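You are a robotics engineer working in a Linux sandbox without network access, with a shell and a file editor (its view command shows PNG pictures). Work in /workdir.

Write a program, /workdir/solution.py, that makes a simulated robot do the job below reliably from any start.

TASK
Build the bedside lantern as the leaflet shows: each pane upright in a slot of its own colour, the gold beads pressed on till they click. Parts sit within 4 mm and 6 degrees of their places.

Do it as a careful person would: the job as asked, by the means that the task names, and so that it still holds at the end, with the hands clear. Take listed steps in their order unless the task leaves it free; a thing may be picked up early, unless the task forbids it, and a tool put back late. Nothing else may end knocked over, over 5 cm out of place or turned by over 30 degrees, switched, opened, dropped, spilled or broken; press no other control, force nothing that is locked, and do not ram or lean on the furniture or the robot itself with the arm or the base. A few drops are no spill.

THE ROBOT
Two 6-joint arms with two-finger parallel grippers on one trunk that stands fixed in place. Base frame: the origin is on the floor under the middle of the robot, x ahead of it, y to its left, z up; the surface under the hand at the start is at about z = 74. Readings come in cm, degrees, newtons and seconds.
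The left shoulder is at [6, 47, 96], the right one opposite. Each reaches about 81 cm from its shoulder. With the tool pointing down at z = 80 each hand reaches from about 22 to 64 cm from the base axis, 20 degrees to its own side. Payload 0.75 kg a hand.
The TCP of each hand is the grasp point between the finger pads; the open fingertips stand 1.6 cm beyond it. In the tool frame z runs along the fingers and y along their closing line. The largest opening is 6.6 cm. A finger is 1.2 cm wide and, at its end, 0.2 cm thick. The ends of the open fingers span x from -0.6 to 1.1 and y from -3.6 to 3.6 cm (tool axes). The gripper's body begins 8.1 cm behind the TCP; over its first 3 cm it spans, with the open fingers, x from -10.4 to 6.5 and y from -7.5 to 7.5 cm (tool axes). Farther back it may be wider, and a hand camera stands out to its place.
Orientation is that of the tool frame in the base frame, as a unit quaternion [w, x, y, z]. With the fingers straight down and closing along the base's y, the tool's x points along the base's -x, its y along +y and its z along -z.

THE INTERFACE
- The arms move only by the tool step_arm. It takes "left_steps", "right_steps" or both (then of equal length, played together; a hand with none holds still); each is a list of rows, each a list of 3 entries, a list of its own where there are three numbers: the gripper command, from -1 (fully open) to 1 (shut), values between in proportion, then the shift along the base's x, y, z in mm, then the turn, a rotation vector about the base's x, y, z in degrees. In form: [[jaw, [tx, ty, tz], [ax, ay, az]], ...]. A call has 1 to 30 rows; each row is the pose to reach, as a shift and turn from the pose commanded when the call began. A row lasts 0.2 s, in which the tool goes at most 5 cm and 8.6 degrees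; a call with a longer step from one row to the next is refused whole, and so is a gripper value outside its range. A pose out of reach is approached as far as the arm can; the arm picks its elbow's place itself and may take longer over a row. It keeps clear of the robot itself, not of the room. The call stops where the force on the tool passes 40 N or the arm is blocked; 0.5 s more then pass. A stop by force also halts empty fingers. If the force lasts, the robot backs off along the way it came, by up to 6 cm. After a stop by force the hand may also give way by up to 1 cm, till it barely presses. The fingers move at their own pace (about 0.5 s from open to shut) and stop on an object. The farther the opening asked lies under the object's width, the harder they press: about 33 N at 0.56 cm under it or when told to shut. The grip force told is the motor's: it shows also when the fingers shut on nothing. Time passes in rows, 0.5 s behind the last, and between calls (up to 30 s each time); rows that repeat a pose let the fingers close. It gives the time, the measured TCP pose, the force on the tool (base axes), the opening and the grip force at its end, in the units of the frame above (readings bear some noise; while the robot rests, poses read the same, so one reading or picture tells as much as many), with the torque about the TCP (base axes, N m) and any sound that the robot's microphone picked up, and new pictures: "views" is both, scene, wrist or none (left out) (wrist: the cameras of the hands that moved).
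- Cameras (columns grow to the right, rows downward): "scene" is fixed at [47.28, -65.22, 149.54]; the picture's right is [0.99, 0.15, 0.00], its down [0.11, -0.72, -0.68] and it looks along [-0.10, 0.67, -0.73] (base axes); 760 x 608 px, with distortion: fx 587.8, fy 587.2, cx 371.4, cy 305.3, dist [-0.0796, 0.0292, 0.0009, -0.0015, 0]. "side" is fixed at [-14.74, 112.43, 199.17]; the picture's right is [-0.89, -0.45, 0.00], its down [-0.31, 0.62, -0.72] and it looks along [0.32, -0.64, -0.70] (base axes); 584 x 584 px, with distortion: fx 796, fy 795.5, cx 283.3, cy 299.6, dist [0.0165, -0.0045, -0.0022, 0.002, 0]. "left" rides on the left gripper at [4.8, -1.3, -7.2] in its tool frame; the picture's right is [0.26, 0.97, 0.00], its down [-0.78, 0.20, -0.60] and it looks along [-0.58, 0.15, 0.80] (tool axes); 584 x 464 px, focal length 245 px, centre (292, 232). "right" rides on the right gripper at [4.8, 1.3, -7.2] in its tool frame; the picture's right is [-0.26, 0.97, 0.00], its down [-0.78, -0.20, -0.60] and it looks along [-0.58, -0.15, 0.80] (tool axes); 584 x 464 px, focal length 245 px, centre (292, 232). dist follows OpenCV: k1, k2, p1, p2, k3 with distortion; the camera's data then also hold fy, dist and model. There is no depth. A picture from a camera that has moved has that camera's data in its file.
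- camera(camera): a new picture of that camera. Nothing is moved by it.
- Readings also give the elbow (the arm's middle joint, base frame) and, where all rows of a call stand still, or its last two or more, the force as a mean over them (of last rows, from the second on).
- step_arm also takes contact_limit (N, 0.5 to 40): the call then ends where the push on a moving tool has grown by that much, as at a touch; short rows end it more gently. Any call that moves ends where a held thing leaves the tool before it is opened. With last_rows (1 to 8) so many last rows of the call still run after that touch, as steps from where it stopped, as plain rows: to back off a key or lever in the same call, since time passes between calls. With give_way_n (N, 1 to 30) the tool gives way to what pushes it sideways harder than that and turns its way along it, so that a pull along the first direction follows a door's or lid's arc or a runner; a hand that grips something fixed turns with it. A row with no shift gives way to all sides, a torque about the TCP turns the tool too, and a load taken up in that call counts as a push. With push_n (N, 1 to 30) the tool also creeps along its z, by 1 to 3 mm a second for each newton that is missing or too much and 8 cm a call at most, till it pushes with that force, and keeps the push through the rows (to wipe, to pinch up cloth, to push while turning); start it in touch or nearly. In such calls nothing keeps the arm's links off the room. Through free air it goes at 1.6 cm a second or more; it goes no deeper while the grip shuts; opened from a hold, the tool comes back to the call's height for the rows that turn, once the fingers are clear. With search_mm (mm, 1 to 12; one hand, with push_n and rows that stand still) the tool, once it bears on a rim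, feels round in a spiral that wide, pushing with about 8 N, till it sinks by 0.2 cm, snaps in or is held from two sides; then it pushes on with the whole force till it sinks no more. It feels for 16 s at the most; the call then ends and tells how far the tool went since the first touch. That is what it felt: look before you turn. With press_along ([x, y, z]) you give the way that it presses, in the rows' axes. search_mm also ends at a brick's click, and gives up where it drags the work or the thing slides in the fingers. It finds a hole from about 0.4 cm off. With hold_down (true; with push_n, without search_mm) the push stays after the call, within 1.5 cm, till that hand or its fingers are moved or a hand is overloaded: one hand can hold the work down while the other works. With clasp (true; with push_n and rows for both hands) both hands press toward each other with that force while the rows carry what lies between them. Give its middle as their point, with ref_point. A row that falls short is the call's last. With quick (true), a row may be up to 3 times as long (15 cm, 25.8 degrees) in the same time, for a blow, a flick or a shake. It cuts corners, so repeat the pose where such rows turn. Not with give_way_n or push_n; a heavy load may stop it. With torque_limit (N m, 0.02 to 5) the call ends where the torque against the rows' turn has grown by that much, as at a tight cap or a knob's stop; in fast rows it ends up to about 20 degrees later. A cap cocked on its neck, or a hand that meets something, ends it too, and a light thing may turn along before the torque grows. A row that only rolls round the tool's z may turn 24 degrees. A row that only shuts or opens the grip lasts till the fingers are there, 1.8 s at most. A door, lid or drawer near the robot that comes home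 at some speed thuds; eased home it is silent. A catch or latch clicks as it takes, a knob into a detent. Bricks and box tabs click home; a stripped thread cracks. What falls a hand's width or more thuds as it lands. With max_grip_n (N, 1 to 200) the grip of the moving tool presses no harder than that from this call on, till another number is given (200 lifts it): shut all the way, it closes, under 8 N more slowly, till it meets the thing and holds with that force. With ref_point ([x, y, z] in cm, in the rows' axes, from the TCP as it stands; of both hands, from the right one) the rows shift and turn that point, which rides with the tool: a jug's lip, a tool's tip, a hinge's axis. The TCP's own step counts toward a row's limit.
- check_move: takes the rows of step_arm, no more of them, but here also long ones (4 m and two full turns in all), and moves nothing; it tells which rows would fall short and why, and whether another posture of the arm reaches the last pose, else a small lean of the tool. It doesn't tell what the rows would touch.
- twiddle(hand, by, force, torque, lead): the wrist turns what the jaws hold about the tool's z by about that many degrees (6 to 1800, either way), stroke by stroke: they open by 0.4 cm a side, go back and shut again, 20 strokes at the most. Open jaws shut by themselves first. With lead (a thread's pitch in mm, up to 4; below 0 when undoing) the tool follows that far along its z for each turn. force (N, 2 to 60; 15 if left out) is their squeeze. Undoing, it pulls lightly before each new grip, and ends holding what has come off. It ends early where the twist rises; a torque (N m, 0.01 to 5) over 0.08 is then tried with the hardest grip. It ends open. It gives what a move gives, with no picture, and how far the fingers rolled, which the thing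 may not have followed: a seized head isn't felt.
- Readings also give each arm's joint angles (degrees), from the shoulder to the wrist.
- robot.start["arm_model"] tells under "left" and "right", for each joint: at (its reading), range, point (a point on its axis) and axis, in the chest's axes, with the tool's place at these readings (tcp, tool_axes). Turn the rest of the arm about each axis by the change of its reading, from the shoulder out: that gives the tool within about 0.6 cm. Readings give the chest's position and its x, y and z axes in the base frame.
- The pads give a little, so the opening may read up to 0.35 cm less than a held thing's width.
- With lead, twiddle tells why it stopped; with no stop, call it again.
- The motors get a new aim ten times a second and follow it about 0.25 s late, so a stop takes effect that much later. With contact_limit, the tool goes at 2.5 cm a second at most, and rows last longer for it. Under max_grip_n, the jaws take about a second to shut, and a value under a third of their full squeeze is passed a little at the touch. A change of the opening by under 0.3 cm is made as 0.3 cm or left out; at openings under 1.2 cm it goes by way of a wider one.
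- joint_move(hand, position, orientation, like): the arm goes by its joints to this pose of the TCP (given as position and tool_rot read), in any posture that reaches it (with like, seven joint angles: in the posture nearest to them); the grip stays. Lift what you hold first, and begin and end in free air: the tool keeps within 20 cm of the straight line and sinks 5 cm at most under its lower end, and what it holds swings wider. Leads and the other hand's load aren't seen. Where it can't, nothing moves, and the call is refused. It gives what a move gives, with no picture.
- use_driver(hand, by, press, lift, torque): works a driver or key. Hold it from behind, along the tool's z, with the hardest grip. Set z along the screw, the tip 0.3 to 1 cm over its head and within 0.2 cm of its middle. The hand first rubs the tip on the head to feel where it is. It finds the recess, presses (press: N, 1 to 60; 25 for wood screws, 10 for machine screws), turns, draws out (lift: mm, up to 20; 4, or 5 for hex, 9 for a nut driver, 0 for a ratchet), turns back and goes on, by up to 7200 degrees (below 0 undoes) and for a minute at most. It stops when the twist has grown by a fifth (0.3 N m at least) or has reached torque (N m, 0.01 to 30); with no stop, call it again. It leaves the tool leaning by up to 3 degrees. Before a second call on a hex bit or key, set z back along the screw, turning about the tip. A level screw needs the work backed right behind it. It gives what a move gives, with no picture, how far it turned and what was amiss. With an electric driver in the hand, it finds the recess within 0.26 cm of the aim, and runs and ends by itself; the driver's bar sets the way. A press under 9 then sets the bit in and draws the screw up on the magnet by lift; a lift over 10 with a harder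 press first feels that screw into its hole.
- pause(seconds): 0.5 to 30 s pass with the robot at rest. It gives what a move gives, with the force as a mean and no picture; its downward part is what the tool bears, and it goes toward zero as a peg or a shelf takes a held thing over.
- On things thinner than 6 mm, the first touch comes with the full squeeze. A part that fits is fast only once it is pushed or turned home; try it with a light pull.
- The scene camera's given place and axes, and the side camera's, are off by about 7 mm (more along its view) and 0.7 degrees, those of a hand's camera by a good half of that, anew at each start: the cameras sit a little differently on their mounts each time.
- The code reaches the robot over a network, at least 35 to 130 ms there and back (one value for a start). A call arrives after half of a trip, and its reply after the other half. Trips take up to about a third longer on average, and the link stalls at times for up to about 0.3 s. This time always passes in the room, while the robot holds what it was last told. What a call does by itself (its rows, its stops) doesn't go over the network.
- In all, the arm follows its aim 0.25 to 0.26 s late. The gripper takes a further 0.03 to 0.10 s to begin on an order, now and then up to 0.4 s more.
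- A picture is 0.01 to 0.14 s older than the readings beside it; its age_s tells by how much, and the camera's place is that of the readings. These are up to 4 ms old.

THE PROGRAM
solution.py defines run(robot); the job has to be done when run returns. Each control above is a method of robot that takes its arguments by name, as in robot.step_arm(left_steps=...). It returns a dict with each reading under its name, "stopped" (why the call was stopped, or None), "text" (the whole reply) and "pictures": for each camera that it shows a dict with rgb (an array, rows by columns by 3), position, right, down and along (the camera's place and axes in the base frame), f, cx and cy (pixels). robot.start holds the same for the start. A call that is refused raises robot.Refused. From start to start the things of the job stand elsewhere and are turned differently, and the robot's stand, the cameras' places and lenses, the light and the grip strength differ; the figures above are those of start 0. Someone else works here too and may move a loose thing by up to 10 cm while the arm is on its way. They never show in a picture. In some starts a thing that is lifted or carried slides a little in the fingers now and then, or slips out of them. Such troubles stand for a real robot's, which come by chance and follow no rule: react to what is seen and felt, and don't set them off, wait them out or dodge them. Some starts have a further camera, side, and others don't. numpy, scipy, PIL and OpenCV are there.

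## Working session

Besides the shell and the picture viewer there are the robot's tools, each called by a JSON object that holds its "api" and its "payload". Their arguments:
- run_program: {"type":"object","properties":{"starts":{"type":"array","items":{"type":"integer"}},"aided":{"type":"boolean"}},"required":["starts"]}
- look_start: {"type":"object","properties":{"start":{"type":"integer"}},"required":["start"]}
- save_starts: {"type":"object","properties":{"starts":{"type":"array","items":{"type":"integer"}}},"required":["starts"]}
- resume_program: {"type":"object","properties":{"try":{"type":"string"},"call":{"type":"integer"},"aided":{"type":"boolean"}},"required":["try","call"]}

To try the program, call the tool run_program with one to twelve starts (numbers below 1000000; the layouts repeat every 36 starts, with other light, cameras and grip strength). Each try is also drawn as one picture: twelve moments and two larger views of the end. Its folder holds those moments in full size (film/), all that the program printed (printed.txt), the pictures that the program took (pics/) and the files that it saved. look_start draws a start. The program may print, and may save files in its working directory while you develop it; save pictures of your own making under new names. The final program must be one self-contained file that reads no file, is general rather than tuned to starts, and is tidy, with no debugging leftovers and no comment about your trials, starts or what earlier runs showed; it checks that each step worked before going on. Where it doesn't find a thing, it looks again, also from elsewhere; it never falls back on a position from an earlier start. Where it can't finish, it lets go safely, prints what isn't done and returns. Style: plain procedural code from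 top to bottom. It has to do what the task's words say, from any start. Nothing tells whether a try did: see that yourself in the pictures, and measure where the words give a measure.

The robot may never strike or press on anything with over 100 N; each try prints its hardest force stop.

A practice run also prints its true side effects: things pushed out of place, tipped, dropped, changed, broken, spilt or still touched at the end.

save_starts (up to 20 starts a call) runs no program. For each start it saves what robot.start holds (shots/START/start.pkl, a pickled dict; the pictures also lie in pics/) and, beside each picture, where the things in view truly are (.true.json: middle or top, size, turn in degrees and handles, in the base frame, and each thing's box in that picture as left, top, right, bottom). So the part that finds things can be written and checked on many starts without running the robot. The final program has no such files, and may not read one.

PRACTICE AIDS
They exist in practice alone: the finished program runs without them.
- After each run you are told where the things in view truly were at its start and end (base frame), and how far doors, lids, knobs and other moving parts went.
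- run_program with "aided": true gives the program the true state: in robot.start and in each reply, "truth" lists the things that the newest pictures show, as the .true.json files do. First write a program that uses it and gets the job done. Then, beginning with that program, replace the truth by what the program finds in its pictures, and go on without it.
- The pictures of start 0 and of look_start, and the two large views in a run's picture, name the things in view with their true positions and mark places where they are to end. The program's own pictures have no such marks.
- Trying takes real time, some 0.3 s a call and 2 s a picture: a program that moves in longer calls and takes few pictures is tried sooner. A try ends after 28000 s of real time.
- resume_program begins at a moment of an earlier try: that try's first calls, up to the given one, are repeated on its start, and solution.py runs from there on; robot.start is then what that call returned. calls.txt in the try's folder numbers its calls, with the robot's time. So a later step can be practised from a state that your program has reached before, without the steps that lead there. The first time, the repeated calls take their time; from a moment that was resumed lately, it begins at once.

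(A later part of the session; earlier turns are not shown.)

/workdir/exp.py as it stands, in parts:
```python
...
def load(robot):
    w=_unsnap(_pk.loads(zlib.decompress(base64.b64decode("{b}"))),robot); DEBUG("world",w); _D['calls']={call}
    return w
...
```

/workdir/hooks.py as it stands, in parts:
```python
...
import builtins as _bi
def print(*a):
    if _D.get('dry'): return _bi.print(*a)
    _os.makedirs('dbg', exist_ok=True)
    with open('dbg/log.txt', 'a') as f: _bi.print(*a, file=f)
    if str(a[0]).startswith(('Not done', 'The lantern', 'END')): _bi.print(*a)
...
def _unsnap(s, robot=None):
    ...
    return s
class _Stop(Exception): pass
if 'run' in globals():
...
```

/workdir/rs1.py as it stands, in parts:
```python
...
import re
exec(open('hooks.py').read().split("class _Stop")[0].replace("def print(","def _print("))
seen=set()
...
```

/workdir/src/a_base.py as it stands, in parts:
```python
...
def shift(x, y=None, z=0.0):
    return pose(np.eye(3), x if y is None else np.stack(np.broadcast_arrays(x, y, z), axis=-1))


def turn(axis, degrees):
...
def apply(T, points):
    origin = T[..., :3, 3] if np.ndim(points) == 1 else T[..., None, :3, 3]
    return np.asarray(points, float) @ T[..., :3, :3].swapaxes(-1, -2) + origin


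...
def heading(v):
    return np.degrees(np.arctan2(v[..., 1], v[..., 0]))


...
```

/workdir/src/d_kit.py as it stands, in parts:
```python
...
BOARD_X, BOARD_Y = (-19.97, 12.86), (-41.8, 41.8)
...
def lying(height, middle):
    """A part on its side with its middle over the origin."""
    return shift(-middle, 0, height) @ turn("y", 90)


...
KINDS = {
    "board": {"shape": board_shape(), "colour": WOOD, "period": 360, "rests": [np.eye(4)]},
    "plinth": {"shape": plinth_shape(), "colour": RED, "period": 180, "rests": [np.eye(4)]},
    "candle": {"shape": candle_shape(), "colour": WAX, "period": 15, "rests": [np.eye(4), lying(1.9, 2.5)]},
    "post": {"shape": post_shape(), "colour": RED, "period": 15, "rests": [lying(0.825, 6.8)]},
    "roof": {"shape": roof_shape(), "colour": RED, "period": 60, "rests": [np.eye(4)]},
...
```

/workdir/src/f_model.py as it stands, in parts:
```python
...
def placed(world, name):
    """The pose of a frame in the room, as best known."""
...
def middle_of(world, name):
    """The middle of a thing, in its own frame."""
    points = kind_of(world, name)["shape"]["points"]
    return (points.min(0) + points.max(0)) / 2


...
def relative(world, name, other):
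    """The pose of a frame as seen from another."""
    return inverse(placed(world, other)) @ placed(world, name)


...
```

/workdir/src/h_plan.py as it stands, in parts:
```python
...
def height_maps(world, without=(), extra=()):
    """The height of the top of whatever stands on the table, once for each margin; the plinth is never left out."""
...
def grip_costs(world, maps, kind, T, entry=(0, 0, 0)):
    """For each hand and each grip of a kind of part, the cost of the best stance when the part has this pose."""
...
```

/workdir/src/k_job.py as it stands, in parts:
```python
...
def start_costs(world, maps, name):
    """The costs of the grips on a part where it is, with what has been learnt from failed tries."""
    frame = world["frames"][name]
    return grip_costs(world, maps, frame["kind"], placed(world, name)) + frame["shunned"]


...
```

```bash
cd /workdir; cat dry.py; grep -n "STEP\| plan\|The \|Trouble" /tmp/dry/10.txt | cut -c1-120 | sed -n 30,70p
```

```text
# kinematic dry run: true layout, perfect robot, no pictures
from lib import *
import lib
exec(open('hooks.py').read(),lib.__dict__)
class Bot:
    class Refused(Exception): pass
    def __init__(s,d):
        s.start=d; s.T={}; s.gap={h:6.6 for h in HANDS}; s.t=0; s.pics=0; s.lead={h:np.zeros(6) for h in HANDS}
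        for h in HANDS:
            w,x,y,z=d[h+'_tool_rot']; s.T[h]=pose(Rotation.from_quat([x,y,z,w]).as_matrix(),d[h+'_position']-SHOULDER[h])
    def rep(s):
        o=dict(stopped=None,text='left click',time_s=s.t)
        for h,T in s.T.items():
            q=Rotation.from_matrix(T[:3,:3]).as_quat(); o.update({h+'_position':T[:3,3]+SHOULDER[h],h+'_tool_rot':[q[3],*q[:3]],h+'_grip_width':s.gap[h],h+'_contact_force':[0,0,0]})
        return o
    def joint_move(s,hand,position,orientation):
        w,x,y,z=orientation; s.T[hand]=pose(Rotation.from_quat([x,y,z,w]).as_matrix(),position-SHOULDER[hand]); s.t+=1.5; return s.rep()
    def step_arm(s,**k):
        for h in HANDS:
            if h+'_steps' in k:
                R=k[h+'_steps']; a=np.array([[0]*6]+[r[1]+r[2] for r in R]); a[:,:3]/=10; P=twist(a)
                dd=np.linalg.norm(np.diff(a[:,:3],axis=0),axis=1).max(); da=np.linalg.norm(untwist(inverse(P[:-1])@P[1:])[:,3:],axis=1).max()
                if dd>5 or da>8.6: print('LONG',dd,da)
                s.T[h]=pose(P[-1,:3,:3]@s.T[h][:3,:3],s.T[h][:3,3]+a[-1,:3]); s.t+=.2*len(R)+.6
                s.gap[h]=(1-R[-1][0])*3.3 if R[-1][0]<1 else s.width
        return s.rep()
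def dry(n,seed=0):
    d=start_of(n); bot=Bot(d); lib._D.update(dry=True,calls=0); lib.lead_for=lambda j,w:np.zeros(6)
    def look(world,camera,unsure=()): bot.pics+=1; return {k:(.7,50) for k in things(world)}
    def survey(w):
        v=mkview(d['pictures']['scene'],'scene'); lay_out(w,v)
        B=true_board(d['truth']); set_frame(w,'board',None,B,np.zeros(6))
        for t in d['truth']:
            for k in('plinth','candle','roof'):
                if k in t['name']: set_frame(w,k,'board',inverse(B)@shift(t['centre'][0],t['centre'][1],74.6)@turn('z',t['yaw']+90),np.zeros(6),known=True)
        for rep in range(2):
            for c in d['pictures']: v=mkview(d['pictures'][c],c); study(w,v,[]); discover(w,v)
        rg=np.random.default_rng(n+seed)
        for k in missing(w):
            while True:
                x,y=rg.uniform(-22,-8),rg.uniform(-40,40)
                T=shift(x,y,ground_height(x,y))@turn('z',rg.uniform(0,360))@lying(.875,1.15)
                if abs(x+20)>1.3 and intrusion(height_maps(w),BODY,apply(B@T,PART_SKINS['bead'])+(0,0,1.3)).max()<0: break
            set_frame(w,k,'board',T,np.zeros(6),known=True,seat=None)
        P={k:inverse(placed(w,'board'))@placed(w,k) for k in things(w,'bead')}; w['error']*=0
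        for k,T in P.items(): set_frame(w,k,'board',T,np.zeros(6),evidence=3)
        for h in HANDS: follow(w,h,through([w[h]['joints'],PARKED[h]]))
        for h in HANDS:
            for wish in SURVEY: survey_view(w,h,*wish)
            park(w,h)
    def grasp(world,hand,name,grip): bot.width=grip['width']; return take0(world,hand,name,grip)
    lib.look,lib.survey,lib.grasp,lib.find_board=look,survey,grasp,lambda w:True
    lib.run(bot); print('END',n,'t',round(bot.t),'pics',bot.pics,'calls',lib._D['calls'])
take0=lib.grasp
if __name__=='__main__':
    for n in map(int,sys.argv[1:]): dry(n)
394: plan post 5 cost 0.11 right width 0.67 tilt 15 -> socket3
408:#551 t=1549 cpu=60 STEP roof top
429: plan roof cost 0.16 right width 2.17 tilt 30 -> top
463:#617 t=1774 cpu=67 STEP bead pin0
476: plan bead 5 cost 0.49 left width 1.75 tilt 52 -> pin0
488:#658 t=1895 cpu=70 STEP bead pin1
489: plan bead 4 cost 0.32 right width 1.75 tilt 30 -> pin1
501:#681 t=1937 cpu=71 STEP bead pin2
502: plan bead 0 cost 1.12 right width 1.75 tilt 60 -> pin5
514:#703 t=1979 cpu=71 STEP bead pin2
515: plan bead 3 cost 1.48 right width 1.75 tilt -75 -> pin2
527:#727 t=2029 cpu=72 STEP bead pin3
528: plan bead 2 cost 5.88 right width 1.75 tilt -90 -> pin4
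540:#749 t=2077 cpu=73 STEP bead pin3
583:#773 t=2174 cpu=79 STEP blue pane slot0
584: plan roof cost 3.22 right width 2.17 tilt 15 -> spare[  4. -28.   0.]
593:#793 t=2230 cpu=80 STEP blue pane slot0
594: plan pane 3 cost 4.02 left width 0.52 tilt 45 -> slot1
606:#814 t=2267 cpu=81 STEP blue pane slot0
610: plan pane 3 cost 0.64 right width 5.63 tilt 45 -> slot0
622:#840 t=2319 cpu=83 STEP orange pane slot1
626: plan pane 4 cost 3.41 left width 5.63 tilt 30 -> slot2
638:#864 t=2366 cpu=84 STEP orange pane slot1
645: plan pane 4 cost 0.03 right width 0.52 tilt 30 -> slot5
657:#893 t=2436 cpu=85 STEP orange pane slot1
664: plan pane 0 cost 0.46 right width 0.52 tilt 45 -> slot4
676:#922 t=2509 cpu=87 STEP orange pane slot1
686: plan pane 1 cost 0.84 left width 0.52 tilt -45 -> slot3
698:#954 t=2595 cpu=88 STEP orange pane slot1
711: plan pane 5 cost 0.45 left width 0.52 tilt 45 -> slot1
723:#989 t=2684 cpu=90 STEP green pane slot2
739: plan pane 2 cost 0.81 left width 5.63 tilt 30 -> slot2
751:#1028 t=2801 cpu=93 STEP post socket0
770: plan post 0 cost 0.77 right width 0.67 tilt 45 -> socket0
784:#1077 t=2968 cpu=98 STEP post socket1
803: plan post 1 cost 0.54 right width 0.67 tilt 45 -> socket5
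817:#1120 t=3095 cpu=103 STEP post socket1
836: plan post 2 cost 0.53 right width 0.67 tilt 45 -> socket1
850:#1167 t=3235 cpu=106 STEP post socket2
869: plan post 3 cost 0.15 right width 0.67 tilt 30 -> socket2
883:#1211 t=3366 cpu=109 STEP post socket3
```

```bash
cd /workdir; sed -n 536,592p /tmp/dry/10.txt | cut -c1-160; cat src/f_model.py
```

```text
   #743 lower 1.26 stalls 0 F [0 0 0]
   #744 lower 0.91 stalls 0 F [0 0 0]
   #745 lower 0.60 stalls 0 F [0 0 0]
 put bead 2 [0. 0. 0. 0. 0. 0.] plinth [ 0.1  -0.02  0.    0.    0.   -0.19]
#749 t=2077 cpu=73 STEP bead pin3
    found? bead 0 scene 0.00 0.00/0 [ 57.42 -10.64  89.8 ]
    found? bead 2 scene 0.00 0.00/0 [ 50.65 -14.5   89.85]
    found? bead 3 scene 0.00 0.00/0 [43.96 -2.78 89.94]
    found? bead 4 scene 0.04 0.25/9 [50.73  1.06 89.87]
    found? bead 5 scene 0.02 0.09/14 [57.58 -3.04 89.6 ]
    found? bead 0 scene 0.86 0.67/18 [ 32.04 -22.03  75.37]
    found? bead 1 scene 0.67 0.48/15 [ 52.01 -23.74  75.19]
    found? bead 2 right 0.12 0.12/52 [ 50.65 -14.49  89.85]
    found? bead 3 right 0.24 0.27/29 [43.99 -2.78 89.87]
    found? bead 4 right 0.16 0.19/27 [50.74  1.07 89.87]
    found? bead 5 right 0.18 0.19/33 [57.46 -2.85 89.79]
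    found? bead 1 right 0.76 0.69/19 [39.4   4.91 75.38]
    found? bead 2 right 0.69 0.60/9 [47.16  7.18 75.31]
    found? bead 2 left  0.01 0.00/30 [ 50.7  -14.53  89.92]
    found? bead 3 left  0.03 0.05/71 [43.92 -2.76 89.86]
    found? bead 4 left  0.00 0.00/38 [50.73  1.08 89.81]
    found? bead 5 left  0.08 0.18/27 [57.46 -2.77 89.86]
    found? bead 2 left  0.72 0.51/15 [ 59.38 -24.39  75.4 ]
    found? bead 2 side  0.21 0.33/11 [ 52.44 -14.34  90.07]
    found? bead 3 side  0.52 0.41/15 [45.68 -2.87 90.09]
    found? bead 4 side  0.54 0.54/13 [52.25  1.01 90.06]
    found? bead 5 side  0.44 0.69/12 [58.82 -2.84 90.06]
    found? bead 2 scene 0.00 0.00/0 [ 50.71 -14.37  89.75]
    found? bead 3 scene 0.00 0.00/0 [44.03 -2.65 89.84]
    found? bead 4 scene 0.04 0.25/9 [50.8   1.21 89.76]
    found? bead 5 scene 0.02 0.08/14 [57.61 -2.91 89.51]
    found? bead 2 scene 0.68 0.56/16 [ 51.97 -23.74  75.09]
    ends bead 1 right [-0.79  0.   10.    0.66] 0.7
    found? bead 2 right 0.10 0.06/41 [ 50.69 -14.33  89.82]
    found? bead 3 right 0.26 0.19/29 [44.1  -2.67 89.73]
    found? bead 4 right 0.16 0.15/31 [50.85  1.18 89.77]
    found? bead 5 right 0.19 0.21/35 [57.53 -2.75 89.69]
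    found? bead 2 right 0.75 0.69/5 [47.39  7.17 75.26]
    found? bead 2 left  0.09 0.00/32 [ 50.71 -14.31  89.74]
    found? bead 3 left  0.05 0.07/76 [43.95 -2.67 89.81]
    found? bead 4 left  0.00 0.00/39 [50.77  1.16 89.75]
    found? bead 5 left  0.08 0.17/26 [57.51 -2.69 89.8 ]
    found? bead 2 left  0.73 0.33/12 [ 59.71 -24.46  75.05]
    found? bead 2 side  0.21 0.24/13 [ 52.45 -14.39  90.01]
    found? bead 3 side  0.52 0.46/15 [45.66 -2.85 90.06]
    found? bead 4 side  0.53 0.53/12 [52.24  1.04 90.01]
    found? bead 5 side  0.43 0.70/12 [58.81 -2.87 90.05]
#773 t=2174 cpu=79 STEP blue pane slot0
 plan roof cost 3.22 right width 2.17 tilt 15 -> spare[  4. -28.   0.]
    settle [-0.  0.  0.]
    settle [ 0.  0. -0.]
    settle [0. 0. 0.]
    settle [-0.  0.  0.]
    settle [-0.  0.  0.]
   #790 lower 0.15 stalls 0 F [0 0 0]
   #791 lower -0.07 stalls 0 F [0 0 0]
 put roof [0. 0. 0. 0. 0. 0.] plinth [ 0.1  -0.02  0.    0.    0.   -0.19]


# ---------------------------------------------------------------- the model: frames whose errors are estimated together

def spread(lengths, angles):
    return np.concatenate([np.broadcast_to(lengths, 3), np.broadcast_to(angles, 3)])


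SWAY = spread(0.05, 0.12)


def set_frame(world, name, parent, T, doubt, **facts):
    """Hangs a frame, new or not, on a parent; doubt is the spread of its pose, about its own axes."""
    if name not in world["frames"]:
        count = len(world["error"])
        world["frames"][name] = {"slot": slice(count, count + 6), "seat": None, "fast": False, "sightings": 0, "misses": 0,
                                 "evidence": 0, "inspections": 0, "checked": False, "clicked": False,
                                 "mendings": 0, "searches": 0, "shunned": 0, "finder": None}
        world["error"], world["cov"] = np.pad(world["error"], (0, 6)), np.pad(world["cov"], (0, 6))
    frame = world["frames"][name]
    frame.update(parent=parent, pose=T, **facts)
    world["error"][frame["slot"]] = world["cov"][frame["slot"]] = world["cov"][:, frame["slot"]] = 0
    world["cov"][frame["slot"], frame["slot"]] = np.diag(np.square(doubt))


def add_doubt(world, name, doubt, pivot=None):
    """Allows for a further motion of a frame, about the axes of the pivot (a pose in the room) if there is one."""
    slot = world["frames"][name]["slot"]
    root = np.diag(doubt) if pivot is None else carry_over(inverse(placed(world, name)) @ pivot) * doubt
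    world["cov"][slot, slot] += root @ root.T


def arm_frames(world, hand, joints):
    """Where the joints and the tool truly are when the joints read like this."""
    offsets = world["error"][world["frames"][hand + " joints"]["slot"]]
    base = placed(world, hand + " base")
    return [base @ T for T in chain(joints + offsets)]


def joints_for(world, hand, T):
    """The joint readings at which the tool truly has this pose."""
    sway, offsets = (world["error"][world["frames"][name]["slot"]] for name in (hand, hand + " joints"))
    return solve_joints(inverse(placed(world, hand + " base")) @ T @ inverse(twist(sway))) - offsets


def placed(world, name):
    """The pose of a frame in the room, as best known."""
    if name is None:
        return np.eye(4)
    frame = world["frames"][name]
    above = arm_frames(world, name, world[name]["joints"])[6] if name in HANDS else placed(world, frame["parent"])
    return above @ frame["pose"] @ twist(world["error"][frame["slot"]])


def motion(world, name):
    """How the frame moves in the room (as a twist) for each of the estimated errors."""
    if name is None:
        return np.zeros((6, len(world["error"])))
    frame = world["frames"][name]
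    M = motion(world, frame["parent"])
    M[:, frame["slot"]] = carry_over(placed(world, name))
    if name in HANDS:
        joints = zip(arm_frames(world, name, world[name]["joints"]), JOINT_AXES)
        M[:, world["frames"][name + " joints"]["slot"]] = np.transpose(
            [carry_over(T)[:, 3 + "xyz".index(axis)] for T, axis in joints])
    return M


def things(world, kind=""):
    """Names of the things of a kind whose place is known."""
    return [name for name, frame in world["frames"].items() if frame.get("known") and frame["kind"].endswith(kind)]


def missing(world, kind=""):
    return [name for name, frame in world["frames"].items() if frame.get("known") is False and frame["kind"].endswith(kind)]


def riders(world, base):
    """The things that stand on the board or on the plinth and move with it."""
    return [name for name in things(world) if world["frames"][name]["parent"] in (base, "plinth")]


def slotted_panes(world):
    return [name for name in things(world, "pane") if world["frames"][name]["parent"] == "plinth"]


def fallen(world):
    """The panes and posts that lie somewhere they were not put."""
    frames = {name: world["frames"][name] for name in things(world, "pane") + things(world, "post")}
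    return [name for name, frame in frames.items() if frame["parent"] == "board" and frame["seat"] is None]


def occupant(world, place):
    return next((name for name in things(world) if world["frames"][name]["seat"] is place), None)


def kind_of(world, name):
    return KINDS[world["frames"][name]["kind"]]


def middle_of(world, name):
    """The middle of a thing, in its own frame."""
    points = kind_of(world, name)["shape"]["points"]
    return (points.min(0) + points.max(0)) / 2


def end_for_end(world, name):
    return shift(2 * middle_of(world, name) * UP) @ turn("x", 180)


def is_long(world, name):
    return middle_of(world, name)[2] > 5


def centre(world, name):
    """The middle of a thing, in the room."""
    return apply(placed(world, name), middle_of(world, name))


def relative(world, name, other):
    """The pose of a frame as seen from another."""
    return inverse(placed(world, other)) @ placed(world, name)


def seat_pose(world, place):
    return placed(world, place["parent"]) @ place["pose"]


def lean_of(world, name):
    """How far a pane leans outward in its slot."""
    return np.degrees((inverse(seat_pose(world, world["frames"][name]["seat"])) @ placed(world, name))[0, 2])


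def overhang(world, name):
    """How far the top of a pane in a slot is from where it would be if the pane were upright."""
    return PANE_HEIGHT * np.radians(lean_of(world, name))


def remember(world):
    return world["error"].copy(), world["cov"].copy(), {name: dict(frame) for name, frame in world["frames"].items()}


def restore(world, memory):
    world["error"], world["cov"] = memory[0].copy(), memory[1].copy()
    for name, frame in memory[2].items():
        world["frames"][name].update(frame)


def other_bodies(world, name):
    """The shapes and poses of the known things but one."""
    return [(kind_of(world, other)["shape"], placed(world, other)) for other in things(world) if other != name]


def scenery(world):
    """The names of the known things, and their shapes and poses followed by those of the arms."""
    names, bodies = things(world), other_bodies(world, None)
    for hand in HANDS:
        tool, links = placed(world, hand), arm_frames(world, hand, world[hand]["joints"])
        bodies += [(GRIPPER_SHAPE, tool), (LINK_SHAPE, links[1]), (LINK_SHAPE, links[2])]
        bodies += [(finger, tool @ shift(0, side * world[hand]["gap"] / 2)) for finger, side in zip(FINGER_SHAPES, (1, -1))]
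    return names, bodies


def take_readings(world, reply):
    """Notes the arms' readings; the part of a hand's error that comes from play in the joints changes as they move."""
    for hand in HANDS:
        arm, (w, x, y, z) = world[hand], reply[hand + "_tool_rot"]
        read = pose(Rotation.from_quat([x, y, z, w]).as_matrix(), reply[hand + "_position"] - SHOULDER[hand])
        joints = solve_joints(read)
        moved = np.abs(joints - arm.get("joints", joints)).max()
        if moved > 0.1:
            kept, slot = 0.85 * np.exp(-moved / 20), world["frames"][hand]["slot"]
            world["error"][slot] *= kept
            world["cov"][slot] *= kept
            world["cov"][:, slot] *= kept
            add_doubt(world, hand, SWAY * np.sqrt(1 - kept ** 2))
        arm.update(read=read, joints=joints, gap=reply[hand + "_grip_width"], force=np.array(reply[hand + "_contact_force"]))


def new_world(robot):
    world = {"robot": robot, "frames": {}, "error": np.zeros(0), "cov": np.zeros((0, 0)), "order": [], "refuted": [],
             "begun": False, "dragged": np.eye(4), "random": np.random.default_rng(1)}
    for hand in HANDS:
        world[hand] = {"jaw": -1.0, "holds": None}
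        set_frame(world, hand + " base", None, shift(SHOULDER[hand]), spread(0.4, 0.6))
        set_frame(world, hand + " joints", None, np.eye(4), (1.2, 1.2, 1.5, 3.0, 2.0, 3.0))
        set_frame(world, hand, hand + " base", np.eye(4), SWAY)
    take_readings(world, robot.start)
    for hand in HANDS:
        world[hand]["command"] = world[hand]["read"]
    for camera, picture in robot.start["pictures"].items():
        stated = prepare(picture)["stated"]
        if camera in HANDS:
            set_frame(world, camera + " camera", camera, inverse(placed(world, camera)) @ stated, spread(0.35, 0.45))
        else:
            set_frame(world, camera + " camera", None, stated, spread((0.6, 0.6, 1.2), 0.7))
    return world
```

```bash
cd /workdir; grep -n "found? bead 1\|rescue" /tmp/dry/10.txt | head -30; grep -n "plan bead\|rescue" runs/054_start82/dbg/log.txt | awk 'NR<4 || /plan/' | head -20;  grep -n "found? bead" runs/054_start82/dbg/log.txt | head
```

```text
2:    found? bead 1 scene 0.86 0.59/15 [30.65  8.36 74.88]
11: rescue bead 1 later inf now inf way inf
12: rescue bead 2 later 2.9 now 2.9 way 11.9
25: rescue bead 1 later inf now inf way inf
26: rescue bead 2 later 2.9 now 2.9 way 11.9
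43: rescue bead 1 later inf now inf way inf
44: rescue bead 2 later 2.9 now 2.9 way 11.9
61: rescue bead 1 later inf now inf way inf
62: rescue bead 2 later 2.9 now 2.9 way 11.9
82: rescue bead 1 later inf now inf way inf
83: rescue bead 2 later 2.9 now 2.9 way 11.9
103: rescue bead 1 later inf now inf way inf
104: rescue bead 2 later 2.9 now 2.9 way 11.9
127: rescue bead 1 later inf now inf way inf
128: rescue bead 2 later 2.9 now 2.9 way 11.8
154: rescue bead 1 later inf now inf way inf
155: rescue bead 2 later 2.9 now 2.9 way 11.5
184: rescue bead 1 later inf now inf way inf
185: rescue bead 2 later 2.9 now 2.9 way 11.5
217: rescue bead 1 later inf now inf way inf
218: rescue bead 2 later 2.9 now 2.9 way 11.2
252: rescue bead 1 later inf now inf way inf
253: rescue bead 2 later 2.9 now 2.9 way 11.2
287: rescue bead 1 later inf now inf way inf
288: rescue bead 2 later 2.9 now 2.9 way 11.2
322: rescue bead 1 later inf now inf way inf
323: rescue bead 2 later 2.9 now 2.9 way 11.2
357: rescue bead 1 later inf now inf way inf
358: rescue bead 2 later 2.9 now 2.9 way 11.2
392: rescue bead 1 later inf now inf way inf
225: rescue bead 3 later 17.9 now 17.9 way 25.2
255: rescue bead 3 later 17.9 now 17.9 way 24.9
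346: rescue bead 3 later 17.9 now 17.9 way 24.8
621: plan bead 4 cost 0.52 right width 1.75 tilt 52 -> pin3
664: plan bead 1 cost 1.17 right width 1.75 tilt -45 -> pin4
739: plan bead 3 cost 5.13 right width 1.75 tilt -60 -> pin5
757: plan bead 5 cost 7.29 right width 2.37 tilt -117 -> spare[-16.  22.   1.]
789: plan bead 5 cost 0.38 left width 1.75 tilt 52 -> pin5
834: plan bead 0 cost 2.04 right width 1.75 tilt 90 -> pin1
895: plan bead 2 cost 1.56 left width 1.75 tilt -75 -> pin0
938: plan bead 2 cost 0.01 left width 1.75 tilt 30 -> pin0
957: plan bead 3 cost 8.88 left width 1.75 tilt -120 -> spare[-14.  23.   1.]
982: plan bead 3 cost 1.01 right width 1.75 tilt 52 -> pin2
11:    found? bead 0 side  0.88 0.73/17 [ 43.71 -23.52  75.47]
12:    found? bead 1 side  0.79 0.68/14 [35.74 17.81 75.46]
13:    found? bead 2 side  0.87 0.63/15 [29.8  -8.06 74.87]
14:    found? bead 3 side  0.76 0.70/15 [30.07  7.92 75.18]
15:    found? bead 4 side  0.89 0.70/15 [ 32.81 -22.67  75.47]
16:    found? bead 5 side  0.88 0.68/17 [ 52.72 -24.4   75.47]
21:    found? bead 3 left  0.69 0.74/32 [30.3   8.32 74.87]
42:    found? bead 3 right 0.91 0.78/27 [30.35  8.53 74.88]
61:    found? bead 2 left  0.60 0.42/47 [30.26 -7.92 74.87]
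78:    found? bead 2 left  0.92 0.77/22 [29.87 -7.9  74.89]
```

```bash
cd /workdir; export OMP_NUM_THREADS=1 OPENBLAS_NUM_THREADS=1; cat > bd4.py <<'E'
from lib import *
import re
exec(open('hooks.py').read().split("class _Stop")[0].replace("def print(","def _print("))
d='runs/054_start82'
fs_=sorted(glob.glob(d+'/dbg/step*.pkl'))
w=_unsnap(pickle.load(open(fs_[0],'rb')))
T=relative(w,'bead 3','board'); print(T, apply(T,middle_of(w,'bead 3')))
for f in fs_:
    w=_unsnap(pickle.load(open(f,'rb')))
    if w['frames']['bead 3']['parent']!='board': break
    w['frames']['bead 3']['shunned']=0
    maps=height_maps(w,['bead 3']); c=start_costs(w,maps,'bead 3'); T=relative(w,'bead 3','board')
    print(f[-8:-4],apply(T,middle_of(w,'bead 3')),round(heading(T[:3,2])),c.min().round(1),np.unravel_index(c.argmin(),c.shape)[1])
w=_unsnap(pickle.load(open(fs_[0],'rb'))); maps=height_maps(w,['bead 3'])
for yaw in range(0,181,15):
    R=turn('z',yaw)@lying(.875,1.15); ext=apply(R,KINDS['bead']['shape']['points'])[:,0].max()
    print(yaw,[grip_costs(w,maps,'bead',placed(w,'board')@shift(BOARD_X[0]-ext+dx,10,-.6+dz)@R).min().round(1) for dz in (0,-.08) for dx in (-.6,-.3,0,.3)])
E
python3 bd4.py; sed -n 735,760p runs/054_start82/dbg/log.txt | cut -c1-150
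```

```text
[[  0.    -0.03   1.   -21.94]
 [ -0.     1.     0.03  15.54]
 [ -1.    -0.     0.     0.28]
 [  0.     0.     0.     1.  ]] [-20.76  15.58   0.28]
0045 [-20.76  15.58   0.28] 2 0.8 13
0086 [-20.76  15.53   0.37] -177 0.5 13
0126 [-20.78  15.51   0.41] -177 0.5 13
0164 [-20.78  15.51   0.42] -177 0.5 13
0180 [-20.78  15.51   0.42] -177 0.5 13
0227 [-20.99  15.26   0.31] 130 2.8 23
0244 [-20.98  15.26   0.32] 131 2.8 23
0263 [-20.97  15.27   0.32] 131 2.8 23
0299 [-20.98  15.26   0.34] 131 1.4 12
0339 [-20.97  15.27   0.35] 131 1.4 12
0358 [-20.97  15.26   0.35] 131 2.1 19
0393 [-20.96  15.26   0.35] 131 1.4 12
0434 [-20.96  15.26   0.35] 131 1.5 12
0469 [-20.96  15.27   0.35] 131 2.8 23
0515 [-20.96  15.27   0.35] 131 1.5 12
0554 [-20.96  15.27   0.35] 131 1.5 12
0593 [-20.71  15.97   0.28] 3 0.3 9
0633 [-20.73  15.85   0.25] -179 1.2 16
0674 [-20.73  15.86   0.22] -179 1.2 16
0717 [-20.76  15.85   0.24] -179 1.2 16
0784 [-20.76  15.85   0.25] -178 1.2 16
0796 [-20.72  15.69   0.26] 164 2.9 23
0831 [-20.73  15.71   0.28] 160 18.9 19
0886 [-20.93  15.69   0.53] 162 1.8 17
0950 [-20.94  15.69   0.52] 161 1.2 11
0998 [-20.95  15.7    0.52] 161 1.2 11
1022 [-20.94  15.7    0.52] 161 1.2 11
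1050 [-14.5   22.55   0.84] -135 0.3 25
0 [np.float64(0.3), np.float64(0.3), np.float64(0.3), np.float64(0.3), np.float64(0.3), np.float64(0.3), np.float64(0.3), np.float64(0.3)]
15 [np.float64(0.5), np.float64(0.5), np.float64(0.5), np.float64(3.0), np.float64(0.5), np.float64(0.5), np.float64(0.5), np.float64(4.5)]
30 [np.float64(0.5), np.float64(0.5), np.float64(2.9), np.float64(3.0), np.float64(0.5), np.float64(0.5), np.float64(4.3), np.float64(4.4)]
45 [np.float64(0.5), np.float64(2.8), np.float64(2.8), np.float64(2.8), np.float64(0.5), np.float64(2.8), np.float64(2.8), np.float64(2.9)]
60 [np.float64(0.2), np.float64(2.8), np.float64(2.8), np.float64(2.8), np.float64(0.2), np.float64(2.9), np.float64(2.9), np.float64(2.9)]
75 [np.float64(0.2), np.float64(0.3), np.float64(2.8), np.float64(2.8), np.float64(0.3), np.float64(0.3), np.float64(2.9), np.float64(2.9)]
90 [np.float64(0.2), np.float64(0.2), np.float64(0.2), np.float64(0.6), np.float64(0.3), np.float64(0.3), np.float64(0.3), np.float64(0.6)]
105 [np.float64(0.2), np.float64(0.2), np.float64(2.0), np.float64(2.9), np.float64(0.3), np.float64(0.3), np.float64(2.0), np.float64(2.9)]
120 [np.float64(0.2), np.float64(0.4), np.float64(2.9), np.float64(2.8), np.float64(0.3), np.float64(0.4), np.float64(3.0), np.float64(3.0)]
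135 [np.float64(0.4), np.float64(1.8), np.float64(2.8), np.float64(2.8), np.float64(0.4), np.float64(1.8), np.float64(3.0), np.float64(3.0)]
150 [np.float64(0.4), np.float64(0.4), np.float64(1.2), np.float64(2.8), np.float64(0.5), np.float64(0.5), np.float64(1.2), np.float64(2.9)]
165 [np.float64(0.4), np.float64(0.4), np.float64(0.4), np.float64(1.8), np.float64(0.6), np.float64(0.5), np.float64(0.5), np.float64(1.8)]
180 [np.float64(0.4), np.float64(0.5), np.float64(0.4), np.float64(0.5), np.float64(0.5), np.float64(0.5), np.float64(0.4), np.float64(0.5)]
  #785 look scene n10 mean 0.57 LOW plinth 0.31/45
 inspect bead 2 right
    ends bead 2 right [-0.5   0.21 14.    0.57] 1.1
  #789 look right n17 mean 0.65
 plan bead 3 cost 5.13 right width 1.75 tilt -60 -> pin5
    ends bead 3 right [-0.7   0.08 34.    0.51] 3.9
    found? bead 0 right 0.50 0.48/33 [ 43.47 -22.86  75.48]
    found? bead 3 right 0.66 0.49/63 [30.46  8.71 74.89]
  #795 look right n8 mean 0.55 LOW bead 0 0.33/37
Trouble: the bead lies otherwise than it seemed.
#796 t=1221 cpu=74 STEP bead pin0
   leans t=1221   0.2/?  0.1/?  0.2/? -0.0/?  0.1/? -0.3/?
  #797 look scene n16 mean 0.55 LOW pane 4 0.35/20
 inspect bead 3 left
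    ends bead 3 left  [ 0.72  0.08 15.    0.39] -0.4
    ends bead 2 left  [ 0.56  0.5  13.    0.66] 2.1
  #799 look left  n5 mean 0.54
 inspect bead 3 right
    ends bead 3 right [ 0.51  0.03 20.    0.51] -0.1
    ends bead 2 right [-0.53  0.02 22.    0.45] 2.8
    found? bead 2 right 0.66 0.52/43 [30.12 -8.14 74.9 ]
  #802 look right n13 mean 0.55
 plan bead 5 cost 7.29 right width 2.37 tilt -117 -> spare[-16.  22.   1.]
  #807 look right n10 mean 0.61
    settle [ 0.12 -0.02 -0.14]
  #809 look right n8 mean 0.59 LOW plinth 0.31/27 LOW roof 0.28/18
```

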